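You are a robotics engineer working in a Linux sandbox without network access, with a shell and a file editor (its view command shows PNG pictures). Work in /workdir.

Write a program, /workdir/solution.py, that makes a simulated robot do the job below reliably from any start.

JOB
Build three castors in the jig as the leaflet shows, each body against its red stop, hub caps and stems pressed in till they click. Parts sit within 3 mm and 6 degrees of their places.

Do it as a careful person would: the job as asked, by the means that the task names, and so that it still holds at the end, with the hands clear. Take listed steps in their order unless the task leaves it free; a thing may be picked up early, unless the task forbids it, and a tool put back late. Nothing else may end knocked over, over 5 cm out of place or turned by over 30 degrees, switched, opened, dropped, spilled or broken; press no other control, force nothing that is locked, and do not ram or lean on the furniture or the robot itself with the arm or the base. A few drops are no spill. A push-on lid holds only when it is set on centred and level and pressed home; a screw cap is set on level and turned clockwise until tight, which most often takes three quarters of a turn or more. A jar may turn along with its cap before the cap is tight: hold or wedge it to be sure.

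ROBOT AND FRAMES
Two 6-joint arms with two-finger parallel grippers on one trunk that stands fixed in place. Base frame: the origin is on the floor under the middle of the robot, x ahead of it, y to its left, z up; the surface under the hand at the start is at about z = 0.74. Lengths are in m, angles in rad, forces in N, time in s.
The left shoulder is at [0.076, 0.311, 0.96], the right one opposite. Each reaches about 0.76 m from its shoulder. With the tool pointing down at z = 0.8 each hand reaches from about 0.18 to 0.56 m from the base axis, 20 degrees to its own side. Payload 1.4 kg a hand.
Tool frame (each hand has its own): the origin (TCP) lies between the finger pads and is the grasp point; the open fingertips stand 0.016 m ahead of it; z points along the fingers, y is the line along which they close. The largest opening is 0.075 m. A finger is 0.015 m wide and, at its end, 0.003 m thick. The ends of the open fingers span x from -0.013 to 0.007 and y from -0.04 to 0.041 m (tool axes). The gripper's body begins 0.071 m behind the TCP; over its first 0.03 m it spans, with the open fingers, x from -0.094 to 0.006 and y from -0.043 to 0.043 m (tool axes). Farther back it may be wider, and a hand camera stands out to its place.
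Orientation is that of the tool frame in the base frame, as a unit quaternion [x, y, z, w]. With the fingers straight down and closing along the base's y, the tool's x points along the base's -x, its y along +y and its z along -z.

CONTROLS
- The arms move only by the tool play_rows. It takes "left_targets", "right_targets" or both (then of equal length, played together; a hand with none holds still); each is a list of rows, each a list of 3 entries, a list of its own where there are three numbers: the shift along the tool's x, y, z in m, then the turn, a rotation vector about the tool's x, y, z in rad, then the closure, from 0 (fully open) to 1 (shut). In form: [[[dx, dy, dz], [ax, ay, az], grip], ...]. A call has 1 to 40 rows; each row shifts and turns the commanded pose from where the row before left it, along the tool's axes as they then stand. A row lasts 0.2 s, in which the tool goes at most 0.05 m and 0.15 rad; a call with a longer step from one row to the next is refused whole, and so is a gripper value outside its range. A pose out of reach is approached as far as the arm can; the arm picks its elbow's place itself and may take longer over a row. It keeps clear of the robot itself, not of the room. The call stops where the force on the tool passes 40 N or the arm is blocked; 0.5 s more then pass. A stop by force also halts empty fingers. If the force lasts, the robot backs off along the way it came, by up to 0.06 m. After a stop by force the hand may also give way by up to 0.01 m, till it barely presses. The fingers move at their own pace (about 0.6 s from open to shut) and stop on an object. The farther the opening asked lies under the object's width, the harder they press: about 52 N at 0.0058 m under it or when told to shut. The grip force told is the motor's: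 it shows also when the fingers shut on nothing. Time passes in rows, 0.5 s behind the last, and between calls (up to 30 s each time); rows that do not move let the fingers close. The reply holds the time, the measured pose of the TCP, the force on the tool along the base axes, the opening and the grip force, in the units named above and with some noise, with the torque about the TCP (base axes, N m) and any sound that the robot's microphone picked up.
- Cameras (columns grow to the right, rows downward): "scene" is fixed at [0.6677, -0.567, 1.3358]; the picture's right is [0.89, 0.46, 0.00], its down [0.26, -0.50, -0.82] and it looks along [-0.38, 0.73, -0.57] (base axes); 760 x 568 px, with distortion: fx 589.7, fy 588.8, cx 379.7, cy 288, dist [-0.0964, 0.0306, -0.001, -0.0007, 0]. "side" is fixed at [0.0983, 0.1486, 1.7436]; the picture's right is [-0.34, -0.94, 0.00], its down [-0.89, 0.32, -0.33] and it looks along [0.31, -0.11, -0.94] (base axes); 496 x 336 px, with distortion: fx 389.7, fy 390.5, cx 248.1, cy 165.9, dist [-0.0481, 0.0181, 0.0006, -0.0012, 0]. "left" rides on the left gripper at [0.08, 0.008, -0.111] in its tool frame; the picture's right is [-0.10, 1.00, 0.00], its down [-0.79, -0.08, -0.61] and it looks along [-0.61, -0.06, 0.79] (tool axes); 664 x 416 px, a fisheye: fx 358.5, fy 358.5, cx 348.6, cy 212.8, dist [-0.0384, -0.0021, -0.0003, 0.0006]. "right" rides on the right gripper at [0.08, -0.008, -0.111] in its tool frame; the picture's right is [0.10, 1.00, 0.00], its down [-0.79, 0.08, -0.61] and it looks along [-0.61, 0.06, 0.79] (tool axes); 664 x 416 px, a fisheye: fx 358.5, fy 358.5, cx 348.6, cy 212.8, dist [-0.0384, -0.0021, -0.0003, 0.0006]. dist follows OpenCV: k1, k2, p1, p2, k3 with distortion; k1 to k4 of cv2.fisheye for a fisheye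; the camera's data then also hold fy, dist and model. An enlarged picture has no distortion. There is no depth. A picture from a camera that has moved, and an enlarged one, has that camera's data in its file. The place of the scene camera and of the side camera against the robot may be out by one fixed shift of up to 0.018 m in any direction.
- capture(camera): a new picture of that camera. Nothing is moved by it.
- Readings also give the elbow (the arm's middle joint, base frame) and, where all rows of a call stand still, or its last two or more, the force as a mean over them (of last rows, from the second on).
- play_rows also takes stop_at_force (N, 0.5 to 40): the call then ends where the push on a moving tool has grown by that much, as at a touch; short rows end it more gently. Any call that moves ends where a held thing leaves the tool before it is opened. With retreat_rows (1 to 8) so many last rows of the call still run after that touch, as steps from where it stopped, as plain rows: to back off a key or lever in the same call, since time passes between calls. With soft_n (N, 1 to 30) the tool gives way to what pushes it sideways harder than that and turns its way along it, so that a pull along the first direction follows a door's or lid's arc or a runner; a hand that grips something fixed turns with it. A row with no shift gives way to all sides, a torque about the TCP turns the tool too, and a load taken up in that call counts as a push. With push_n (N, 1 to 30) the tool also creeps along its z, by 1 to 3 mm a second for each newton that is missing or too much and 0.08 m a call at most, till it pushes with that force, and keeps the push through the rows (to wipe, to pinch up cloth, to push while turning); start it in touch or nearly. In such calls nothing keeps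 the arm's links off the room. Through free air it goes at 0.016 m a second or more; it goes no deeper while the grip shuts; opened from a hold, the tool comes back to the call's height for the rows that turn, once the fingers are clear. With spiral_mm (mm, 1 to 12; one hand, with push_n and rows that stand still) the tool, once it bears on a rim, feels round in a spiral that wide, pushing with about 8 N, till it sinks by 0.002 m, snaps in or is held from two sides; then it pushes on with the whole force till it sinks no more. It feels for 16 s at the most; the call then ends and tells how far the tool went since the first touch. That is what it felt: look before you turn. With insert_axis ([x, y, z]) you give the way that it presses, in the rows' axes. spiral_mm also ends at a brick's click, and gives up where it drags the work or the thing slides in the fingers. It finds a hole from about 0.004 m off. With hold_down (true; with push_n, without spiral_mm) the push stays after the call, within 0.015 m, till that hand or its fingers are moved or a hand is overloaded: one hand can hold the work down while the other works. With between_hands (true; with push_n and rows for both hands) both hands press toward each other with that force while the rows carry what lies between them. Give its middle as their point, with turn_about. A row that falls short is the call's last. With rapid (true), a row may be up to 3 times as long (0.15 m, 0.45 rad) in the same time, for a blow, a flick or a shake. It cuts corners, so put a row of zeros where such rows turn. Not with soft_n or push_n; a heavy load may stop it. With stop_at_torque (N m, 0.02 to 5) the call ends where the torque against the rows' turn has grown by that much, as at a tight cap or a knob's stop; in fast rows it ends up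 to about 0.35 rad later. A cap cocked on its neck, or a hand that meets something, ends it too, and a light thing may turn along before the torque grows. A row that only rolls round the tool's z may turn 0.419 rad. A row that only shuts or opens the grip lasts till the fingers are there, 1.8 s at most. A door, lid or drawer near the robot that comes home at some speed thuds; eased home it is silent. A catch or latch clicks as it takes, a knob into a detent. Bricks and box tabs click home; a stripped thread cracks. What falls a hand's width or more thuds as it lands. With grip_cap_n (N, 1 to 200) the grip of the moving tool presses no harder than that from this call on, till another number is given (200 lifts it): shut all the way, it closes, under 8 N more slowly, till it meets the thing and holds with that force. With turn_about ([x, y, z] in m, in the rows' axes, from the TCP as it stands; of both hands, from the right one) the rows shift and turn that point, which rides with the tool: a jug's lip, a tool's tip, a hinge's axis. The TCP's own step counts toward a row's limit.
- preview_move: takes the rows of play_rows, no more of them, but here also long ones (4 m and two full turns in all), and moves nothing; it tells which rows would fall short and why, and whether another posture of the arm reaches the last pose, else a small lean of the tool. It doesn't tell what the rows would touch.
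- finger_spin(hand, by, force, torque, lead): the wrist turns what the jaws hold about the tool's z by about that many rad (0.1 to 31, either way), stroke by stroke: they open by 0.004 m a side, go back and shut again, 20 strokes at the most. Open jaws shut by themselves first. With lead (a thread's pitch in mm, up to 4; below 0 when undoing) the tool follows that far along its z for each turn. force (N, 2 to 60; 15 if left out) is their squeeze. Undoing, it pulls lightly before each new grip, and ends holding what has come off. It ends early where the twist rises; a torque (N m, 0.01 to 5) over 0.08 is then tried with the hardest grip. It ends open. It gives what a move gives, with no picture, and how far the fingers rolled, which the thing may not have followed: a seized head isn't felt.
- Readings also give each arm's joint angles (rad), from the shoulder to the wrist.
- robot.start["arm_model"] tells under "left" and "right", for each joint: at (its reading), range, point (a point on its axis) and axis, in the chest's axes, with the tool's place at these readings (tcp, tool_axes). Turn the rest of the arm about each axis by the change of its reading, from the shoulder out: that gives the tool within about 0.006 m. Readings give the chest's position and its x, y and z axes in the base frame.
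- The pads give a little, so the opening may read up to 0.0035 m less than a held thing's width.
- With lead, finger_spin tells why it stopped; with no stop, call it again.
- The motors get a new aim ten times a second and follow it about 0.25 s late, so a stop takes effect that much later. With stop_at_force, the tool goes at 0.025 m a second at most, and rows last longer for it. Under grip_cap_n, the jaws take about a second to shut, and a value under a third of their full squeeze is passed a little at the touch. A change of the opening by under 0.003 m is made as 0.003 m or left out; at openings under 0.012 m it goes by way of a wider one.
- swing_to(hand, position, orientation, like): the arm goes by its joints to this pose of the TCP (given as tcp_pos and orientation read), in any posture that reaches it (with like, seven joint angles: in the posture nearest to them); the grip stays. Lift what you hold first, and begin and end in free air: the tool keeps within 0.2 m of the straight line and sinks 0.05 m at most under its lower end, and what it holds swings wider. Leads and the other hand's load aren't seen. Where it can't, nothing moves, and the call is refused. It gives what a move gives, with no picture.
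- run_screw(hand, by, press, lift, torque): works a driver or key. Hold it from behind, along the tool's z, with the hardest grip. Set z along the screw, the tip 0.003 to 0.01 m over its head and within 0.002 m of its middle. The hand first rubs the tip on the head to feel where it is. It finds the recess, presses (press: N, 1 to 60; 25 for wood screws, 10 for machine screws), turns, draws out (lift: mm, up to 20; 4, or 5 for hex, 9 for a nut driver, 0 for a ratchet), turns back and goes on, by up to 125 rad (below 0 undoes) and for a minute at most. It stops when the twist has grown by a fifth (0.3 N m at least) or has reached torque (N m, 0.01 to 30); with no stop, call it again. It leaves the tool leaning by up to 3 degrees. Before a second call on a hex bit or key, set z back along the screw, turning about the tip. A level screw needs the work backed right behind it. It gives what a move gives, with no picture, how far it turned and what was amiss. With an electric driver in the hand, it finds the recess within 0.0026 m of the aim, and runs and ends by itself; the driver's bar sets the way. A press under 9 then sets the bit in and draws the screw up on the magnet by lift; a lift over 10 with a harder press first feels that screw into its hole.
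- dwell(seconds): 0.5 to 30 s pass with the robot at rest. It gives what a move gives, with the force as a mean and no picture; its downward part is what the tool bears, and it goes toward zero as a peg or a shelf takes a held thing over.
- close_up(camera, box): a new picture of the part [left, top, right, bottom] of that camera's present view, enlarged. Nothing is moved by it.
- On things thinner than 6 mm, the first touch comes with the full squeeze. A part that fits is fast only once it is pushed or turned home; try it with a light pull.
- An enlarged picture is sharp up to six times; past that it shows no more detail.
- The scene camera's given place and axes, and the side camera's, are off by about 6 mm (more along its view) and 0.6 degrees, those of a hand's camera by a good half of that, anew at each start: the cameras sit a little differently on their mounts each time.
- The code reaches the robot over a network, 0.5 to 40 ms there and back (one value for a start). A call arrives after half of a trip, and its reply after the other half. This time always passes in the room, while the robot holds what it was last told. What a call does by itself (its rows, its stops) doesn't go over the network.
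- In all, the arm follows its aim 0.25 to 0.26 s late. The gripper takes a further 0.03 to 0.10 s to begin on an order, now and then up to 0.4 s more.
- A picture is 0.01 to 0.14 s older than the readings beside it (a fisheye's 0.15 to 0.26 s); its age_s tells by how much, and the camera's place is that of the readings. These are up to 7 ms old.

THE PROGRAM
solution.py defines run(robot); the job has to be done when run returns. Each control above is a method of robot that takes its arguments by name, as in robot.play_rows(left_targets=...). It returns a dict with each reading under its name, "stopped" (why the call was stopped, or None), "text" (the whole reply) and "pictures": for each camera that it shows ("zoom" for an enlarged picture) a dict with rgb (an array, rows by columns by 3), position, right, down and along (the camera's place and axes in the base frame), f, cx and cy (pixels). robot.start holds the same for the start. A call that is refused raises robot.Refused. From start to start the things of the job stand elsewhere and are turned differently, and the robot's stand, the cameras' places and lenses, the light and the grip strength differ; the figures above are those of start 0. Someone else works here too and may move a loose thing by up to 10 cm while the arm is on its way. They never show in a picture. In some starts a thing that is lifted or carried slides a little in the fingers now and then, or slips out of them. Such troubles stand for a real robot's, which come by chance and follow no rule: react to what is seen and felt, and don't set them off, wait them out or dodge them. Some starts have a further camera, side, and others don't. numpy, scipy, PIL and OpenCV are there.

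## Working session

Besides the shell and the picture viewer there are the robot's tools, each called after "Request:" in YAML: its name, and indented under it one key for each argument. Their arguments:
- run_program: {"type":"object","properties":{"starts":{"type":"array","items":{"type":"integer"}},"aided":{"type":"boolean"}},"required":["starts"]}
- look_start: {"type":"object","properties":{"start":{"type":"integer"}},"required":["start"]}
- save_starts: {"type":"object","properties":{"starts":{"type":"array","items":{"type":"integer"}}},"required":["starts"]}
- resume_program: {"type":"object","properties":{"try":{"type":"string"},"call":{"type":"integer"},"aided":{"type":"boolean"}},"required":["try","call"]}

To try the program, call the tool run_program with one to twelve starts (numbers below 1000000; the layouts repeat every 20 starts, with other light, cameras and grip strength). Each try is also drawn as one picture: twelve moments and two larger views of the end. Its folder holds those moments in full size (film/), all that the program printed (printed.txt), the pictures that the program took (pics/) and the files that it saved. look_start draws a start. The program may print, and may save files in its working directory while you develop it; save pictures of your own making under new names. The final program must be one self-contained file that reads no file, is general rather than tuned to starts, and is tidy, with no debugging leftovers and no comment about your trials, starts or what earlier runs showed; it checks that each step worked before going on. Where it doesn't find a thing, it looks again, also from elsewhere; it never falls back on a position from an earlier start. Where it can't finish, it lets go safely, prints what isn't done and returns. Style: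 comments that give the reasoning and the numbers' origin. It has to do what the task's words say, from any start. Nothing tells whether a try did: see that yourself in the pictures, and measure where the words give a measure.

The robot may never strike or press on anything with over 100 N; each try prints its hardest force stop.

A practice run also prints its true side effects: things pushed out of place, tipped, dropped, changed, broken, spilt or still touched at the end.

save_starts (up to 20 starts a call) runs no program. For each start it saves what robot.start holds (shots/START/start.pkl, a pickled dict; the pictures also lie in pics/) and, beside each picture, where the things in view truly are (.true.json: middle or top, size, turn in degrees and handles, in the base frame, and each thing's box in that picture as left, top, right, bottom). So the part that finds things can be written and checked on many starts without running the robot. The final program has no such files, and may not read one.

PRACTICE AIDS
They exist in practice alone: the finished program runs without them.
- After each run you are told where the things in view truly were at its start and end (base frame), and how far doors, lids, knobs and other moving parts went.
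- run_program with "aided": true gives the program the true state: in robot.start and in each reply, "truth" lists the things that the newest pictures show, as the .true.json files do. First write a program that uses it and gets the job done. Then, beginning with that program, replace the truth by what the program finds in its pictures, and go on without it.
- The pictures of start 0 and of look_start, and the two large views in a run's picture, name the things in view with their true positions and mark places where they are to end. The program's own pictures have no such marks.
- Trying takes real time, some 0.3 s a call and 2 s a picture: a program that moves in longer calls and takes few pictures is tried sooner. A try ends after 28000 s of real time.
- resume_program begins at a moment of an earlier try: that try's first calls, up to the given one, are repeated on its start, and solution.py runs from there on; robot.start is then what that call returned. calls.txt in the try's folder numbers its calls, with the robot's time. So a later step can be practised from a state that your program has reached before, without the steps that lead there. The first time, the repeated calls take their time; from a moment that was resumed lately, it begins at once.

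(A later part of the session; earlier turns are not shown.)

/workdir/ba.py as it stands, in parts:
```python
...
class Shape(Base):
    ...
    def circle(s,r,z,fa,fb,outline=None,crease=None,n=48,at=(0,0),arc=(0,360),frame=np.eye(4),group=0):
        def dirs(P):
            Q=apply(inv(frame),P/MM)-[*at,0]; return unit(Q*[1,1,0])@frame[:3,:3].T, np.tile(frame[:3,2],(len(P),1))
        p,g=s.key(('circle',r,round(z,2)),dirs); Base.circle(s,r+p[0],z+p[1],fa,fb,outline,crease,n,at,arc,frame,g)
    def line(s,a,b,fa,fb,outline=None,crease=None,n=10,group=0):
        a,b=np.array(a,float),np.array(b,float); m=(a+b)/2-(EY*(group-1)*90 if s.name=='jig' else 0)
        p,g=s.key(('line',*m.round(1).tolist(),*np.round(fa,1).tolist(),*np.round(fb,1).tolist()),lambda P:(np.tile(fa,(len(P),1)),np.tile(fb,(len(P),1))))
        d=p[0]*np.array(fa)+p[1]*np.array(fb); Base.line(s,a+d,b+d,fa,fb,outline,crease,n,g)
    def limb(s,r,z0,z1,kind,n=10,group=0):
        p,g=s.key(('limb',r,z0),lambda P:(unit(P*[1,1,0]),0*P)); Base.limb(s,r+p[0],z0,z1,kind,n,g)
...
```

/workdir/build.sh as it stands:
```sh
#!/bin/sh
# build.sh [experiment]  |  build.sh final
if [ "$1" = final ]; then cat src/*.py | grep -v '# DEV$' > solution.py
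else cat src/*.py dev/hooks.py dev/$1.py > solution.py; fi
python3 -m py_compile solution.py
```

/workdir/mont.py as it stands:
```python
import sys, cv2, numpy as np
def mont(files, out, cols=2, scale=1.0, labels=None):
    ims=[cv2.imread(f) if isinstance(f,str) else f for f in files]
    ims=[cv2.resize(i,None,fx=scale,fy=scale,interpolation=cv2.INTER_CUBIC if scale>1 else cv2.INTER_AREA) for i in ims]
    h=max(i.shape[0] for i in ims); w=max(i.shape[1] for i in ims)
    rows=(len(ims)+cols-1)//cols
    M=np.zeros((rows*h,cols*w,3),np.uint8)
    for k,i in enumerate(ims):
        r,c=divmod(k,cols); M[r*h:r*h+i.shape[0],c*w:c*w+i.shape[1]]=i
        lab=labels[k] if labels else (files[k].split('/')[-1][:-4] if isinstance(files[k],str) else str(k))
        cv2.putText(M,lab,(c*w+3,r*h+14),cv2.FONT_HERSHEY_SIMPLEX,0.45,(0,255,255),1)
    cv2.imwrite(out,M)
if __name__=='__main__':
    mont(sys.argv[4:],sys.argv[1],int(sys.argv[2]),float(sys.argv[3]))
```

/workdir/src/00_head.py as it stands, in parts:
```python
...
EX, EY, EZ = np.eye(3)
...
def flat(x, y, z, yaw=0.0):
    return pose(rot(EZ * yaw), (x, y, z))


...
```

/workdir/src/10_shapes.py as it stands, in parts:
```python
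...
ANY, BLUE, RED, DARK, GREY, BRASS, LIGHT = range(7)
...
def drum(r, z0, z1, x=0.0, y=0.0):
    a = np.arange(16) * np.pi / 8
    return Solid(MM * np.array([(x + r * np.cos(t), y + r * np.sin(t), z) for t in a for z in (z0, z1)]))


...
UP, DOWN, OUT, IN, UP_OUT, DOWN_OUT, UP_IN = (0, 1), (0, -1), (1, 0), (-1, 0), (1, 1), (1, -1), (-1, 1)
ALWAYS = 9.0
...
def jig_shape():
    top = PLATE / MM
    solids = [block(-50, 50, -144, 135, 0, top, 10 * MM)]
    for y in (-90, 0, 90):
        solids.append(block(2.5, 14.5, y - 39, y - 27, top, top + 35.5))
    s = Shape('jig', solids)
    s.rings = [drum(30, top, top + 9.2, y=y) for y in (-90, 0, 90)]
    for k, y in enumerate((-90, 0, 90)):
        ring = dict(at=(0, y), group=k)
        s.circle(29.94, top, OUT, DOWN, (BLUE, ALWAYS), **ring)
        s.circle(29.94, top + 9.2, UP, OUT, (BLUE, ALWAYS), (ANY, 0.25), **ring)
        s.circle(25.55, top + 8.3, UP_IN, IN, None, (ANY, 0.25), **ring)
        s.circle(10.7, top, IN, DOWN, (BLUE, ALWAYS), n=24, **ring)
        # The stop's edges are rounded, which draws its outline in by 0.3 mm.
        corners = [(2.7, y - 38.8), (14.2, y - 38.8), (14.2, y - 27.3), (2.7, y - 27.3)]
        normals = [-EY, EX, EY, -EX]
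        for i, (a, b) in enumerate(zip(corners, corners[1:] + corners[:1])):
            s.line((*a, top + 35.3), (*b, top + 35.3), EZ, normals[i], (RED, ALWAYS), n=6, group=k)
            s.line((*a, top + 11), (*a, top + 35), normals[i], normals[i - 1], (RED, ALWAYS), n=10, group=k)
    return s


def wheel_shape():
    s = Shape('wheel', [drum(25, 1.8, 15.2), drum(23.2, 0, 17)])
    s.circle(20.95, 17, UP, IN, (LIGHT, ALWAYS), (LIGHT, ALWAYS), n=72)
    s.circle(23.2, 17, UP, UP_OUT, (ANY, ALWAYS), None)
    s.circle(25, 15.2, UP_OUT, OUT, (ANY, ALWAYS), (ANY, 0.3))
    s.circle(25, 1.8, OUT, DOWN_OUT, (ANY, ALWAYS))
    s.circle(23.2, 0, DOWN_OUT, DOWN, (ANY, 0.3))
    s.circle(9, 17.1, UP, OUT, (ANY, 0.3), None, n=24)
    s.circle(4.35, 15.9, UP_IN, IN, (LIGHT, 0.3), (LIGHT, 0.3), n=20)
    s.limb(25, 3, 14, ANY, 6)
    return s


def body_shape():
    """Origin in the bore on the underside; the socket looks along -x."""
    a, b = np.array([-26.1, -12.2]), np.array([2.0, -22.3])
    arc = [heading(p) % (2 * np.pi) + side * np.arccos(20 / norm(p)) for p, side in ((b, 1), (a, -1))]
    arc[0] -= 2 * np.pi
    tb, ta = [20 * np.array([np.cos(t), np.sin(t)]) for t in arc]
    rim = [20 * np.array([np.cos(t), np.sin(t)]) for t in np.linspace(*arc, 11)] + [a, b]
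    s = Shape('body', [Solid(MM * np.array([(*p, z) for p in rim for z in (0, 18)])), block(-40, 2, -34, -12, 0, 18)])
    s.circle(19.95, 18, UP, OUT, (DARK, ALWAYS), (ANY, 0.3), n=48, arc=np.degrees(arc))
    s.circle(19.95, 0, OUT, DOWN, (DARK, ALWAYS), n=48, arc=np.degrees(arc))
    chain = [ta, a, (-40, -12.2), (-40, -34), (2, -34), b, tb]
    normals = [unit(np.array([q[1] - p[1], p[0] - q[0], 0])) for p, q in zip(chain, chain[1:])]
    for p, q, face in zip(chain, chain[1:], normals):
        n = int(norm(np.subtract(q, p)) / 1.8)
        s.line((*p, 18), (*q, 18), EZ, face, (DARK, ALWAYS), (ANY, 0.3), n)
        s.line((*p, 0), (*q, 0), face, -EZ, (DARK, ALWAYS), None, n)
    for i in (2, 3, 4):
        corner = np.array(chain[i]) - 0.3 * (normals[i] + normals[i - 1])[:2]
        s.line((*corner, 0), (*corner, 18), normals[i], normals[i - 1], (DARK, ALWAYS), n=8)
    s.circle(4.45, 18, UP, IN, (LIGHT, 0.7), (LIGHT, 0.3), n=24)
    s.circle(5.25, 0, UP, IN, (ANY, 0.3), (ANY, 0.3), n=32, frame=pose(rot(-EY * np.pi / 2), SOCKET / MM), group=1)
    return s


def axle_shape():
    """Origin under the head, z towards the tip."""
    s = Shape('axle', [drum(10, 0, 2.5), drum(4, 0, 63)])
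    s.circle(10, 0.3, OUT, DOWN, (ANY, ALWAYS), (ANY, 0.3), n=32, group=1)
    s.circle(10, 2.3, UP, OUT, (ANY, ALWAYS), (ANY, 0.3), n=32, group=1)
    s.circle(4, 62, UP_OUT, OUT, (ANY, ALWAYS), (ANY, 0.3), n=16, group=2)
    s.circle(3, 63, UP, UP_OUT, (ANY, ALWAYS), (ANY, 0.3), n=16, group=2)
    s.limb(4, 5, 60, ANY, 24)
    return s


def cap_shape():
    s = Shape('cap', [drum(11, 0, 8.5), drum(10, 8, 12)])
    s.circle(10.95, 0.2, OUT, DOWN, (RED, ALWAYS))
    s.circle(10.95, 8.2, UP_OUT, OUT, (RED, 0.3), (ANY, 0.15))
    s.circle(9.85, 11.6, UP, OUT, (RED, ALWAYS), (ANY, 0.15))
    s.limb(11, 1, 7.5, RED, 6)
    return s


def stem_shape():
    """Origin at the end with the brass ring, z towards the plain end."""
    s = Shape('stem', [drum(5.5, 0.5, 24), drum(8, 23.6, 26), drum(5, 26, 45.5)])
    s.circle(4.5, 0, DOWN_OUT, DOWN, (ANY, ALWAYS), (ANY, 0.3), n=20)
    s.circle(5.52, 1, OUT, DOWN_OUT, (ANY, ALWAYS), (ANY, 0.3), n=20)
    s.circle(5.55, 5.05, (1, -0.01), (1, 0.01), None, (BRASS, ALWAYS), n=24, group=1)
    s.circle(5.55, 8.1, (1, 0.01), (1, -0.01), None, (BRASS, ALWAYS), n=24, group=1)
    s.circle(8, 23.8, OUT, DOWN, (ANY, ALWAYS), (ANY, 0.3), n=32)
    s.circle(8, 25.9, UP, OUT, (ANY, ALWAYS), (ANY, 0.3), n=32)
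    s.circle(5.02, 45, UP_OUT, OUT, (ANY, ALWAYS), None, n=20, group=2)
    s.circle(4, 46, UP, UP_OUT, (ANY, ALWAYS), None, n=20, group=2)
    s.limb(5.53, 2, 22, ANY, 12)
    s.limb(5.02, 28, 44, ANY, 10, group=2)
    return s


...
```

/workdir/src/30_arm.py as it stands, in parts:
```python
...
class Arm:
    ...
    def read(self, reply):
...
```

```bash
cd /workdir && cat ba.py v1.py ov.py lib.py tr.py
```

```text
exec(open('ov.py').read().split("if __name__")[0])
Base=Shape; PAR={}; PRIM={}
class Shape(Base):
    def key(s,k,dirs):
        k=(s.name,)+k; PAR.setdefault(k,np.zeros(2)); s.__dict__.setdefault('prims',[]).append((k,dirs)); return PAR[k],len(s.prims)-1
    def circle(s,r,z,fa,fb,outline=None,crease=None,n=48,at=(0,0),arc=(0,360),frame=np.eye(4),group=0):
        def dirs(P):
            Q=apply(inv(frame),P/MM)-[*at,0]; return unit(Q*[1,1,0])@frame[:3,:3].T, np.tile(frame[:3,2],(len(P),1))
        p,g=s.key(('circle',r,round(z,2)),dirs); Base.circle(s,r+p[0],z+p[1],fa,fb,outline,crease,n,at,arc,frame,g)
    def line(s,a,b,fa,fb,outline=None,crease=None,n=10,group=0):
        a,b=np.array(a,float),np.array(b,float); m=(a+b)/2-(EY*(group-1)*90 if s.name=='jig' else 0)
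        p,g=s.key(('line',*m.round(1).tolist(),*np.round(fa,1).tolist(),*np.round(fb,1).tolist()),lambda P:(np.tile(fa,(len(P),1)),np.tile(fb,(len(P),1))))
        d=p[0]*np.array(fa)+p[1]*np.array(fb); Base.line(s,a+d,b+d,fa,fb,outline,crease,n,g)
    def limb(s,r,z0,z1,kind,n=10,group=0):
        p,g=s.key(('limb',r,z0),lambda P:(unit(P*[1,1,0]),0*P)); Base.limb(s,r+p[0],z0,z1,kind,n,g)
B={'jig':jig_shape,'wheel':wheel_shape,'body':body_shape,'axle':axle_shape,'cap':cap_shape,'stem':stem_shape}
d=load(sys.argv[1]); F=d['fits']; views=[]; objs={}
for f in F:
    if f['what']=='fit':
        if views and views[-1]['pics']==f['pics']: views.pop()
        views.append(dict(pics=f['pics'],cam=f['camera'].copy(),name=shape_of(f).name,cover=cover_of(f),jc=last['cover']))
        T=f['camera']@f['T']; n=shape_of(f).name; lie=CRADLED if n=='stem' else UPRIGHT; P=T@inv(lie)
        objs[n]=flat(*P[:2,3],0,heading(P[:3,0]))@lie
    else: last=f
for v in views: v['P']=[loadpic(d['file'][i]) for i in v['pics']]; v['jc']=cover_of(dict(cover=v['jc']))
S={k:b() for k,b in B.items()}; keys=list(PAR); names=list(objs); bias=np.zeros(2)
nv,nk=len(views),len(keys); N=6*nv+6*len(objs)+2*nk+2
for it in range(9):
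    S={k:b() for k,b in B.items()}; H=np.zeros((N,N)); g=np.zeros(N); stat={k:[] for k in keys}
    for vi,v in enumerate(views):
        for pi,pic in enumerate(v['P']):
            for name,W,cover in(('jig',np.eye(4),v['jc']),(v['name'],objs[v['name']],v['cover'])):
                T=inv(v['cam'])@W; P,u,nrm,kind,grp=visible_edges(pic,S[name],T,cover)
                if len(P)<4: continue
                reach=6 if it<3 and pi else 3
                o,m=edge_candidates(pic,u,nrm,kind,reach); o=o-bias[int(pi>0)]; wd=3 if it<3 and pi else 1.2 if it<6 else 0.8
                lean=m*np.exp(-.5*(o/wd)**2); b=lean.argmax(1); r=o[np.arange(len(o)),b]; w=lean.max(1)*(1 if pi else .5)/0.4**2*0.2
                du=lambda Q:((pic.project(Q)-u)*nrm).sum(1)/1e-5
                C=apply(T,P); J=np.zeros((len(P),N))
                for k,e in enumerate(np.eye(6)*1e-5):
                    J[:,6*vi+k]=du(apply(inv(nudge(e)),C))
                    if name!='jig': J[:,6*nv+6*names.index(name)+k]=du(apply(inv(v['cam'])@pose(rot(e[3:])@W[:3,:3],W[:3,3]+e[:3]),P))
                for gi in np.unique(grp):
                    k,dirs=S[name].prims[gi]; sel=grp==gi; c=6*nv+6*len(objs)+2*keys.index(k)
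                    for j,D in enumerate(dirs(P[sel])): J[sel,c+j]=((pic.project(apply(T,P[sel]+1e-5*D))-u[sel])*nrm[sel]).sum(1)/1e-5*MM
                    if pi: stat[k]+=list(lean.max(1)[sel])
                J[:,N-2+int(pi>0)]=1
                H+=(J.T*w)@J; g+=J.T@(w*r)
    pr=np.r_[np.tile([1/.01**2]*3+[1/.03**2]*3,nv),np.concatenate([[1e4,1e4,1e4 if n=='stem' else 1e12,1e10,1e10,1e2] for n in names]),np.full(2*nk,1/.4**2),1/.1**2,1/.02**2]
    cur=np.r_[np.zeros(6*nv+6*len(objs)),np.concatenate([PAR[k] for k in keys]),bias]
    cov=np.linalg.inv(H+np.diag(pr)); x=cov@(g-pr*cur)
    for vi,v in enumerate(views): v['cam']=v['cam']@nudge(x[6*vi:6*vi+6])
    for i,n in enumerate(names): e=x[6*nv+6*i:][:6]; W=objs[n]; objs[n]=pose(rot(e[3:])@W[:3,:3],W[:3,3]+e[:3])
    for i,k in enumerate(keys): PAR[k]+=x[6*nv+6*len(objs)+2*i:][:2]
    bias+=x[-2:]
sd=np.sqrt(np.diag(cov))[6*nv+6*len(objs):]
print('bias',bias); print({n:(W[:3,3]*1e3).round(2).tolist() for n,W in objs.items()})
for i,k in enumerate(keys):
    if stat[k]: print(*k,'d %.2f %.2f'%tuple(PAR[k]),'sd %.2f %.2f'%tuple(sd[2*i:2*i+2]),'n',len(stat[k]),'ok %.2f'%np.mean(stat[k]))
pickle.dump([(v['pics'],v['cam'],v['name'],objs[v['name']]) for v in views],open('tmp/ba.pkl','wb'))
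exec(open('ov.py').read().split("if __name__")[0])
d=load('runs/015_start0'); V=pickle.load(open('tmp/ba.pkl','rb')); ims=[]
for pics,cam,name,W in V:
    if name==sys.argv[1]:
        pic=loadpic(d['file'][pics[-1]]); T=inv(cam)@W
        if len(sys.argv)>2: T=inv(cam)@moved(W,np.array(eval(sys.argv[2]))*MM)
        u=pic.project(apply(T,corners([(s,np.eye(4)) for s in SH[name].solids]))); c=(u.min(0)+u.max(0))/2; h=np.ptp(u,axis=0).max()/2+12; k=520/(2*h)
        im=overlay(pic,[(SH[name],T,[])],k); x,y=((c-h)*k).astype(int).clip(0); ims.append(im[y:y+520,x:x+520]); print(pic.rgb.shape,k)
mont(ims[:6],'tmp/ov.png',3)
"""ov.py run cols size fitnumber[:picindex]... -> tmp/ov.png"""
exec(open('/workdir/lib.py').read())
SOLIDS=[s for sh in (JIG,WHEEL,BODY,AXLE,CAP,STEM) for s in sh.solids]+JIG.rings+FINGERS[-1]+FINGERS[1]+PALM
SH={s.name:s for s in (JIG,WHEEL,BODY,AXLE,CAP,STEM,OPEN_FINGERS)}
def load(run):
    d=pickle.load(open(run+'/rec.pkl','rb'))
    files=sorted(f for f in glob.glob(run+'/pics/*.png') if not f.split('/')[-1].startswith('000'))
    idx=[p['index'] for n,kw,q in d['rec'] for p in q['pictures'].values()]
    assert len(files)==len(idx),(len(files),len(idx))
    d['file']=dict(zip(idx,files)); d['fit']={int(f['name'][1:].split('_')[0]):f for f in d['fits']}
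    return d
def cover_of(f): return [(SOLIDS[i],T) for i,T in f['cover'] if i>=0]
def shape_of(f): return SH[f['name'].split('_')[1]]
def refit(d,k): f=d['fit'][k]; return Fit([loadpic(d['file'][i]) for i in f['pics']],shape_of(f),f['guess'],f['root'],cover_of(f))
if __name__=='__main__':
    d=load(sys.argv[1]); ims=[]; labs=[]; size=int(sys.argv[3])
    for a in sys.argv[4:]:
        raw=a.endswith('r'); a=a.rstrip('r'); k,*p=a.split(':'); f=d['fit'][int(k)]
        pic=loadpic(d['file'][f['pics'][int(p[0]) if p else -1]])
        im=overlay(pic,[] if raw else [(shape_of(f),f['T'],cover_of(f))],size/max(pic.rgb.shape[:2]))
        ims.append(im); labs.append('%s %.2f'%(f['name'],f['share']))
    mont(ims,'tmp/ov.png',int(sys.argv[2]),1,labs)
import glob,pickle,json,time,sys
for _f in sorted(glob.glob('/workdir/src/*.py')): exec(compile(open(_f).read(),_f,'exec'))
from mont import mont
np.set_printoptions(suppress=True,linewidth=200,precision=3)
def overlay(pic,items,scale=1):
    im=cv2.resize(np.clip(pic.rgb[:,:,::-1],0,255).astype(np.uint8),None,fx=scale,fy=scale,interpolation=cv2.INTER_CUBIC)
    for shape,T,cover in items:
        P,u,n,k,g=visible_edges(pic,shape,T,cover)
        if len(P)==0: continue
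        o,m=edge_candidates(pic,u,n,k,2.5); b=Fit.agreement(o,m,1.0)
        for p,q in zip(u,b): cv2.circle(im,(int(((p[0]+.5)*scale-.5)*16),int(((p[1]+.5)*scale-.5)*16)),12,(0,255,0) if q>.4 else (255,0,255),-1,cv2.LINE_AA,4)
    return im
def loadpic(path):
    d=json.load(open(path[:-4]+'.json')); d['rgb']=cv2.imread(path)[:,:,::-1].copy(); return Picture(d)
def wire(im,pic,solid,T,col=(0,255,255),scale=1):
    for p in pic.project(apply(T,solid.points)): cv2.circle(im,(int(p[0]*scale),int(p[1]*scale)),1,col,-1)
import json,glob,numpy as np
def truth(s):
    T=[]
    for f in glob.glob(f'shots/{s}/pics/*.true.json'):
        for t in json.load(open(f))['things']:
            if not any(u['name']==t['name'] and np.allclose(u['centre'],t['centre'],atol=1e-3) for u in T): T.append(t)
    return T
if __name__=='__main__':
  for s in range(20):
    T=truth(s)
    print('==',s)
    for n in sorted(set(t['name'] for t in T)):
        print('  ',n[-5:],' '.join('(%.3f %.3f %.3f y%d t%d)'%(*t['centre'],t['yaw'],t['tilt']) for t in T if t['name']==n))
```

```bash
cd /workdir && python3 - <<'E'
import re
s=open('src/10_shapes.py').read()
s=s.replace("""    s = Shape('cap', [drum(11, 0, 8.5), drum(10, 8, 12)])
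    s.circle(10.95, 0.2, OUT, DOWN, (RED, ALWAYS))
    s.circle(10.95, 8.2, UP_OUT, OUT, (RED, 0.3), (ANY, 0.15))
    s.circle(9.85, 11.6, UP, OUT, (RED, ALWAYS), (ANY, 0.15))
""","""    s = Shape('cap', [drum(11, 0, 8.5), drum(9.5, 8, 12)])
    s.circle(11, 0.1, OUT, DOWN, (RED, ALWAYS))
    s.circle(11, 8.3, (1, 0.4), OUT, (RED, ALWAYS), None)
    s.circle(9.45, 12, UP, (1, 0.4), (RED, ALWAYS), (ANY, 0.15))
""")
open('src/10_shapes.py','w').write(s)
s=open('ba.py').read()
s=s.replace("for v in views: v['P']","objs['cap']=flat(0.1297,0.045,0)\nfor v in views: v['P']")
open('ba.py','w').write(s)
E
time python3 ba.py runs/015_start0 && python3 v1.py cap
```

```text
bias [-0.147  0.019]
{'cap': [129.96, 45.2, -0.0], 'stem': [98.82, 150.7, 16.83], 'wheel': [-40.15, 189.9, -0.0], 'axle': [-163.71, -139.84, -0.0], 'body': [-10.22, -200.0, 0.0]}
jig circle 29.94 10.2 d -0.01 0.22 sd 0.02 0.08 n 649 ok 0.43
jig circle 29.94 19.4 d 0.02 0.13 sd 0.01 0.08 n 1369 ok 0.92
jig circle 25.55 18.5 d -0.03 0.05 sd 0.01 0.08 n 777 ok 0.97
jig circle 10.7 10.2 d -0.13 0.79 sd 0.01 0.08 n 461 ok 0.86
jig line 8.4 -38.8 45.5 0.0 0.0 1.0 -0.0 -1.0 -0.0 d 0.02 0.11 sd 0.09 0.02 n 132 ok 0.93
jig line 2.7 -38.8 33.2 -0.0 -1.0 -0.0 -1.0 -0.0 -0.0 d 0.10 -0.18 sd 0.02 0.03 n 201 ok 0.72
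jig line 14.2 -33.1 45.5 0.0 0.0 1.0 1.0 0.0 0.0 d 0.21 -0.09 sd 0.10 0.06 n 66 ok 0.95
jig line 14.2 -38.8 33.2 1.0 0.0 0.0 -0.0 -1.0 -0.0 d -0.05 0.04 sd 0.03 0.03 n 126 ok 0.81
jig line 8.4 -27.3 45.5 0.0 0.0 1.0 0.0 1.0 0.0 d -0.31 0.30 sd 0.10 0.03 n 71 ok 0.91
jig line 14.2 -27.3 33.2 0.0 1.0 0.0 1.0 0.0 0.0 d 0.20 -0.23 sd 0.02 0.03 n 174 ok 0.74
jig line 2.7 -27.3 33.2 -1.0 -0.0 -0.0 0.0 1.0 0.0 d 0.06 0.02 sd 0.03 0.02 n 152 ok 0.67
jig line 14.2 -33.0 45.5 0.0 0.0 1.0 1.0 0.0 0.0 d -0.10 0.20 sd 0.10 0.03 n 97 ok 0.94
jig line 2.7 -33.0 45.5 0.0 0.0 1.0 -1.0 -0.0 -0.0 d -0.07 0.25 sd 0.18 0.07 n 24 ok 0.96
wheel circle 20.95 17 d 0.22 -0.04 sd 0.02 0.10 n 450 ok 0.36
wheel circle 25 15.2 d -0.02 -0.11 sd 0.01 0.09 n 292 ok 0.89
wheel circle 25 1.8 d 0.00 -0.04 sd 0.02 0.11 n 143 ok 0.78
wheel circle 9 17.1 d -0.03 -0.05 sd 0.03 0.11 n 91 ok 0.72
wheel limb 25 3 d 0.01 0.00 sd 0.02 0.40 n 84 ok 0.75
body circle 19.95 18 d -0.23 0.01 sd 0.02 0.07 n 292 ok 0.83
body circle 19.95 0 d -0.04 0.50 sd 0.04 0.10 n 156 ok 0.69
body line -22.4 -2.5 18.0 0.0 0.0 1.0 -0.9 0.4 0.0 d 0.91 -0.04 sd 0.15 0.06 n 66 ok 0.77
body line -22.4 -2.5 0.0 -0.9 0.4 0.0 -0.0 -0.0 -1.0 d -0.12 -0.44 sd 0.07 0.17 n 70 ok 0.70
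body line -33.0 -12.2 18.0 0.0 0.0 1.0 0.0 1.0 0.0 d -0.35 -0.30 sd 0.12 0.06 n 28 ok 0.98
body line -33.0 -12.2 0.0 0.0 1.0 0.0 -0.0 -0.0 -1.0 d -0.18 -0.09 sd 0.05 0.12 n 42 ok 0.32
body line -40.0 -23.1 18.0 0.0 0.0 1.0 -1.0 0.0 0.0 d 0.37 -0.18 sd 0.11 0.04 n 72 ok 0.68
body line -40.0 -23.1 0.0 -1.0 0.0 0.0 -0.0 -0.0 -1.0 d -0.08 -0.19 sd 0.08 0.24 n 60 ok 0.89
body line -19.0 -34.0 18.0 0.0 0.0 1.0 0.0 -1.0 0.0 d -0.30 -0.02 sd 0.09 0.03 n 138 ok 0.98
body line 2.0 -28.2 18.0 0.0 0.0 1.0 1.0 0.0 0.0 d -0.31 -0.06 sd 0.12 0.06 n 36 ok 0.97
body line 6.3 -19.6 18.0 0.0 0.0 1.0 0.5 -0.8 0.0 d -0.16 -0.23 sd 0.15 0.09 n 30 ok 0.90
body line -39.7 -12.5 9.0 -1.0 0.0 0.0 0.0 1.0 0.0 d -0.05 -0.01 sd 0.10 0.39 n 8 ok 0.99
body line -39.7 -33.7 9.0 0.0 -1.0 0.0 -1.0 0.0 0.0 d -0.09 -0.39 sd 0.06 0.07 n 40 ok 0.81
body circle 4.45 18 d 0.22 0.26 sd 0.02 0.07 n 133 ok 0.48
body circle 5.25 0 d -0.06 -0.32 sd 0.02 0.04 n 153 ok 0.77
axle circle 10 0.3 d -0.08 -0.03 sd 0.03 0.15 n 66 ok 0.76
axle circle 10 2.3 d -0.06 -0.06 sd 0.02 0.12 n 120 ok 0.55
axle circle 4 62 d 0.02 -0.60 sd 0.01 0.12 n 77 ok 0.86
axle circle 3 63 d -0.49 -0.06 sd 0.01 0.12 n 86 ok 0.85
axle limb 4 5 d 0.01 0.00 sd 0.01 0.40 n 296 ok 0.84
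cap circle 11 0.1 d -0.05 0.32 sd 0.03 0.13 n 184 ok 0.73
cap circle 11 8.3 d -0.03 -0.09 sd 0.03 0.18 n 48 ok 0.87
cap circle 9.45 12 d 0.05 -0.91 sd 0.01 0.12 n 287 ok 0.91
cap limb 11 1 d -0.11 0.00 sd 0.02 0.40 n 91 ok 0.60
stem circle 4.5 0 d 0.00 0.10 sd 0.02 0.14 n 111 ok 0.65
stem circle 5.52 1 d -0.01 0.13 sd 0.03 0.15 n 72 ok 0.42
stem circle 5.55 5.05 d -0.04 0.08 sd 0.04 0.14 n 66 ok 0.98
stem circle 5.55 8.1 d 0.05 0.01 sd 0.05 0.15 n 66 ok 0.87
stem circle 8 23.8 d 0.04 -0.19 sd 0.02 0.14 n 143 ok 0.43
stem circle 8 25.9 d -0.02 -0.22 sd 0.03 0.14 n 92 ok 0.75
stem circle 5.02 45 d -0.31 -0.07 sd 0.07 0.17 n 31 ok 0.69
stem circle 4 46 d -0.47 0.16 sd 0.17 0.16 n 27 ok 0.68
stem limb 5.53 2 d -0.02 0.00 sd 0.01 0.40 n 144 ok 0.73
stem limb 5.02 28 d -0.01 0.00 sd 0.01 0.40 n 110 ok 0.80
(664, 664, 3) 2.6530709927333738
(664, 664, 3) 2.742039400635059
(664, 664, 3) 2.6490746517198547
(664, 664, 3) 2.5869852460527625
(664, 664, 3) 2.5945108973095756
(664, 664, 3) 2.6205334967106553
(664, 664, 3) 2.885292680229165
real	0m7.922s
user	0m12.811s
sys	0m0.493s
```

View /workdir/tmp/ov.png

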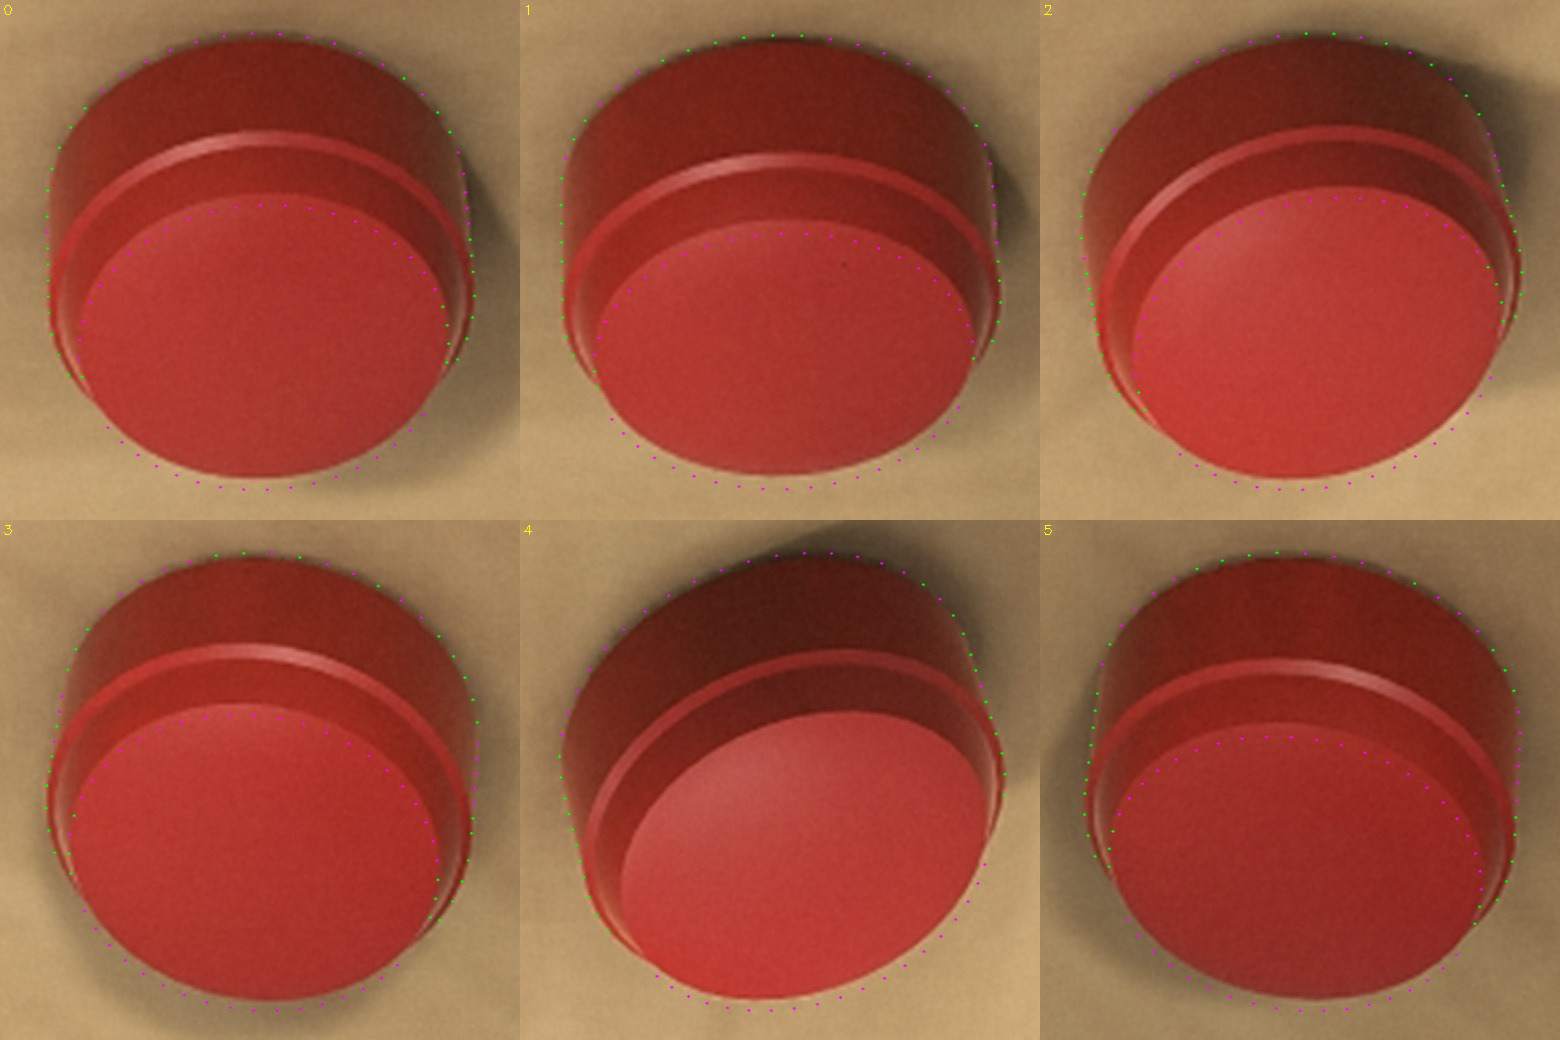

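```bash
cd /workdir && python3 - <<'E'
s=open('src/10_shapes.py').read()
def rep(a,b):
    global s
    assert a in s,a
    s=s.replace(a,b)
rep("s.circle(11, 0.1, OUT, DOWN, (RED, ALWAYS))","s.circle(10.95, 0.3, OUT, DOWN, (RED, ALWAYS))")
rep("s.circle(11, 8.3, (1, 0.4), OUT","s.circle(10.97, 8.1, (1, 0.4), OUT")
rep("s.circle(9.45, 12, UP","s.circle(9.5, 11, UP")
rep("s.limb(11, 1, 7.5, RED, 6)","s.limb(10.92, 1, 7.5, RED, 6)")
rep("drum(9.5, 8, 12)","drum(9.5, 8, 11)")
rep("s.circle(10.7, top, IN","s.circle(10.57, top + 0.65, IN")
rep("[(2.7, y - 38.8), (14.2, y - 38.8), (14.2, y - 27.3), (2.7, y - 27.3)]","[(2.7, y - 38.9), (14.15, y - 38.9), (14.15, y - 27.1), (2.7, y - 27.1)]")
rep("s.circle(20.95, 17,","s.circle(21.15, 17,")
rep("s.circle(19.95, 18, UP","s.circle(19.75, 18, UP")
rep("s.circle(19.95, 0, OUT","s.circle(19.92, 0.4, OUT")
rep("s.line((*p, 18), (*q, 18), EZ","s.line((*p, 18) - 0.12 * face, (*q, 18) - 0.12 * face, EZ")
rep("s.line((*p, 0), (*q, 0), face","s.line((*p, 0.25), (*q, 0.25), face")
rep("s.circle(4.45, 18, UP","s.circle(4.66, 18, UP")
rep("s.circle(5.25, 0, UP, IN","s.circle(5.2, -0.3, UP, IN")
rep("s.circle(10, 0.3, OUT","s.circle(9.93, 0.25, OUT")
rep("s.circle(10, 2.3, UP","s.circle(9.93, 2.25, UP")
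rep("s.circle(4, 62, UP_OUT","s.circle(4, 61.4, UP_OUT")
rep("s.circle(3, 63, UP","s.circle(2.5, 63, UP")
rep("s.circle(8, 23.8, OUT","s.circle(8, 23.6, OUT")
rep("s.circle(8, 25.9, UP","s.circle(8, 25.7, UP")
rep("s.circle(5.02, 45, UP_OUT","s.circle(4.95, 44.6, UP_OUT")
rep("s.circle(4, 46, UP,","s.circle(3.5, 46, UP,")
open('src/10_shapes.py','w').write(s)
E
python3 ba.py runs/015_start0 | awk '{print}' | cut -c1-110; ./build.sh x1
```

```text
bias [-0.145  0.016]
{'cap': [130.0, 45.2, 0.0], 'stem': [98.92, 150.7, 16.82], 'wheel': [-40.16, 189.92, -0.0], 'axle': [-163.71, 
jig circle 29.94 10.2 d -0.01 0.20 sd 0.02 0.08 n 648 ok 0.43
jig circle 29.94 19.4 d 0.02 0.12 sd 0.01 0.08 n 1369 ok 0.92
jig circle 25.55 18.5 d -0.03 0.03 sd 0.01 0.08 n 775 ok 0.97
jig circle 10.57 10.85 d -0.00 0.12 sd 0.01 0.08 n 461 ok 0.86
jig line 8.4 -38.9 45.5 0.0 0.0 1.0 -0.0 -1.0 -0.0 d -0.01 0.02 sd 0.09 0.02 n 132 ok 0.93
jig line 2.7 -38.9 33.2 -0.0 -1.0 -0.0 -1.0 -0.0 -0.0 d 0.01 -0.19 sd 0.02 0.03 n 201 ok 0.73
jig line 14.2 -33.0 45.5 0.0 0.0 1.0 1.0 0.0 0.0 d -0.03 0.19 sd 0.09 0.03 n 163 ok 0.92
jig line 14.2 -38.9 33.2 1.0 0.0 0.0 -0.0 -1.0 -0.0 d -0.02 -0.04 sd 0.03 0.03 n 126 ok 0.81
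jig line 8.4 -27.1 45.5 0.0 0.0 1.0 0.0 1.0 0.0 d -0.31 0.09 sd 0.10 0.03 n 71 ok 0.92
jig line 14.2 -27.1 33.2 0.0 1.0 0.0 1.0 0.0 0.0 d -0.03 -0.14 sd 0.02 0.03 n 174 ok 0.73
jig line 2.7 -33.0 45.5 0.0 0.0 1.0 -1.0 -0.0 -0.0 d -0.16 0.29 sd 0.18 0.07 n 24 ok 0.96
jig line 2.7 -27.1 33.2 -1.0 -0.0 -0.0 0.0 1.0 0.0 d 0.07 -0.19 sd 0.03 0.02 n 152 ok 0.64
wheel circle 21.15 17 d 0.08 -0.03 sd 0.01 0.10 n 451 ok 0.39
wheel circle 25 15.2 d -0.01 -0.12 sd 0.01 0.09 n 292 ok 0.90
wheel circle 25 1.8 d -0.02 -0.13 sd 0.02 0.11 n 143 ok 0.80
wheel circle 9 17.1 d -0.02 -0.09 sd 0.03 0.11 n 91 ok 0.75
wheel limb 25 3 d 0.00 0.00 sd 0.02 0.40 n 84 ok 0.74
body circle 19.75 18 d -0.02 0.03 sd 0.02 0.07 n 292 ok 0.84
body circle 19.92 0.4 d 0.01 0.16 sd 0.04 0.11 n 156 ok 0.69
body line -22.3 -2.6 18.0 0.0 0.0 1.0 -0.9 0.4 0.0 d 1.03 0.09 sd 0.14 0.06 n 66 ok 0.79
body line -22.4 -2.5 0.2 -0.9 0.4 0.0 -0.0 -0.0 -1.0 d -0.07 -0.35 sd 0.07 0.17 n 70 ok 0.70
body line -33.0 -12.3 18.0 0.0 0.0 1.0 0.0 1.0 0.0 d -0.20 -0.13 sd 0.12 0.06 n 28 ok 0.99
body line -33.0 -12.2 0.2 0.0 1.0 0.0 -0.0 -0.0 -1.0 d -0.16 0.04 sd 0.05 0.13 n 42 ok 0.32
body line -39.9 -23.1 18.0 0.0 0.0 1.0 -1.0 0.0 0.0 d 0.47 0.00 sd 0.11 0.04 n 72 ok 0.80
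body line -40.0 -23.1 0.2 -1.0 0.0 0.0 -0.0 -0.0 -1.0 d -0.08 0.06 sd 0.08 0.24 n 60 ok 0.90
body line -19.0 -33.9 18.0 0.0 0.0 1.0 0.0 -1.0 0.0 d -0.22 0.09 sd 0.09 0.03 n 138 ok 0.98
body line 1.9 -28.2 18.0 0.0 0.0 1.0 1.0 0.0 0.0 d -0.26 0.05 sd 0.12 0.05 n 36 ok 0.98
body line 6.2 -19.5 18.0 0.0 0.0 1.0 0.5 -0.8 0.0 d -0.14 -0.10 sd 0.15 0.09 n 30 ok 0.90
body line -39.7 -12.5 9.0 -1.0 0.0 0.0 0.0 1.0 0.0 d -0.01 -0.00 sd 0.10 0.39 n 8 ok 0.99
body line -39.7 -33.7 9.0 0.0 -1.0 0.0 -1.0 0.0 0.0 d -0.10 -0.38 sd 0.06 0.07 n 40 ok 0.80
body circle 4.66 18 d 0.02 0.31 sd 0.02 0.07 n 133 ok 0.49
body circle 5.2 -0.3 d -0.01 -0.03 sd 0.02 0.04 n 153 ok 0.77
axle circle 9.93 0.25 d -0.01 -0.00 sd 0.03 0.15 n 66 ok 0.75
axle circle 9.93 2.25 d 0.01 -0.03 sd 0.02 0.12 n 120 ok 0.55
axle circle 4 61.4 d 0.02 -0.03 sd 0.01 0.12 n 76 ok 0.86
axle circle 2.5 63 d 0.01 -0.10 sd 0.01 0.12 n 86 ok 0.85
axle limb 4 5 d 0.01 0.00 sd 0.01 0.40 n 296 ok 0.84
cap circle 10.95 0.3 d 0.00 0.09 sd 0.03 0.13 n 184 ok 0.73
cap circle 10.97 8.1 d 0.00 0.05 sd 0.03 0.18 n 48 ok 0.88
cap circle 9.5 11 d -0.00 0.05 sd 0.01 0.12 n 287 ok 0.91
cap limb 10.92 1 d -0.02 0.00 sd 0.02 0.40 n 91 ok 0.60
stem circle 4.5 0 d 0.00 -0.01 sd 0.02 0.14 n 111 ok 0.65
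stem circle 5.52 1 d -0.01 0.02 sd 0.03 0.15 n 72 ok 0.42
stem circle 5.55 5.05 d -0.04 -0.03 sd 0.04 0.14 n 66 ok 0.98
stem circle 5.55 8.1 d 0.06 -0.10 sd 0.05 0.15 n 66 ok 0.87
stem circle 8 23.6 d 0.04 -0.10 sd 0.02 0.14 n 143 ok 0.43
stem circle 8 25.7 d -0.01 -0.13 sd 0.03 0.14 n 92 ok 0.75
stem circle 4.95 44.6 d -0.21 0.20 sd 0.07 0.17 n 31 ok 0.69
stem circle 3.5 46 d -0.17 0.14 sd 0.17 0.16 n 27 ok 0.67
stem limb 5.53 2 d -0.02 0.00 sd 0.01 0.40 n 144 ok 0.74
stem limb 5.02 28 d -0.00 0.00 sd 0.01 0.40 n 110 ok 0.80
```

Request:
run_program:
  starts: [0]

```text
start 0: the program ran to its end; ended at 192 s after 107 calls; force stops 0; side effects: twin body1 is still touched; picture: runs/016_start0/film.png
truly, at the start (base frame, m): castor axle middle [0.306, 0.005, 0.78], turned -144.0 degrees; castor wheel middle [0.35, 0.415, 0.757], turned -90.0 degrees; castor wheel middle [0.35, 0.335, 0.757], turned -90.0 degrees; castor body middle [0.36, -0.062, 0.758], turned -90.0 degrees; castor axle middle [0.307, -0.147, 0.78], turned -175.0 degrees; castor wheel middle [0.43, 0.415, 0.757], turned -90.0 degrees; castor wheel middle [0.43, 0.335, 0.757], turned -90.0 degrees; castor body middle [0.45, -0.062, 0.758], turned -90.0 degrees; castor axle middle [0.528, -0.153, 0.78], turned -54.0 degrees; castor wheel middle [0.51, 0.415, 0.757], turned -90.0 degrees; castor wheel middle [0.51, 0.335, 0.757], turned -90.0 degrees; castor body middle [0.54, -0.062, 0.758], turned -90.0 degrees; hub cap middle [0.6, 0.19, 0.755], turned -90.0 degrees; castor stem middle [0.592, 0.406, 0.766], turned -90.0 degrees; hub cap middle [0.6, 0.13, 0.755], turned -90.0 degrees; castor stem middle [0.592, 0.351, 0.766], turned -90.0 degrees
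truly, at the end (base frame, m): castor axle middle [0.47, 0.145, 0.79], turned -124.0 degrees; castor wheel middle [0.35, 0.415, 0.757], turned -90.0 degrees; castor wheel middle [0.47, 0.145, 0.77], turned -150.0 degrees; castor body middle [0.456, 0.139, 0.832], turned -93.0 degrees; castor axle middle [0.307, -0.147, 0.78], turned -175.0 degrees; castor wheel middle [0.43, 0.415, 0.757], turned -90.0 degrees; castor wheel middle [0.43, 0.335, 0.757], turned -90.0 degrees; castor body middle [0.45, -0.062, 0.758], turned -90.0 degrees; castor axle middle [0.528, -0.153, 0.78], turned -54.0 degrees; castor wheel middle [0.51, 0.415, 0.757], turned -90.0 degrees; castor wheel middle [0.51, 0.335, 0.757], turned -90.0 degrees; castor body middle [0.54, -0.062, 0.758], turned -90.0 degrees; hub cap middle [0.6, 0.19, 0.755], turned -90.0 degrees; castor stem middle [0.592, 0.406, 0.766], turned -90.0 degrees; hub cap middle [0.6, 0.13, 0.755], turned -90.0 degrees; castor stem middle [0.592, 0.351, 0.766], turned -90.0 degrees
Traceback (most recent call last):
  File "solution.py", line 1587, in run
    try: main(r)
         ~~~~^^^
  File "solution.py", line 1605, in main
    for t in (ax[0],wh[0],bo[0],wh[2],ca[0],st[0]): job.bring(t,1)
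                                                    ~~~~~~~~~^^^^^
  File "solution.py", line 1538, in bring
    return self.fit_part(thing, nest, way)
           ~~~~~~~~~~~~~^^^^^^^^^^^^^^^^^^
  File "solution.py", line 1488, in fit_part
    hands.insert(arm, seat, tool)
    ~~~~~~~~~~~~^^^^^^^^^^^^^^^^^
  File "solution.py", line 1347, in insert
    mouth, miss = self.line_up(arm, seat, tool, turned)
                  ~~~~~~~~~~~~^^^^^^^^^^^^^^^^^^^^^^^^^
  File "solution.py", line 1329, in line_up
    raise Trouble(f'the {arm.held.shape.name} would not line up')
<run_path>.Trouble: the body would not line up
```

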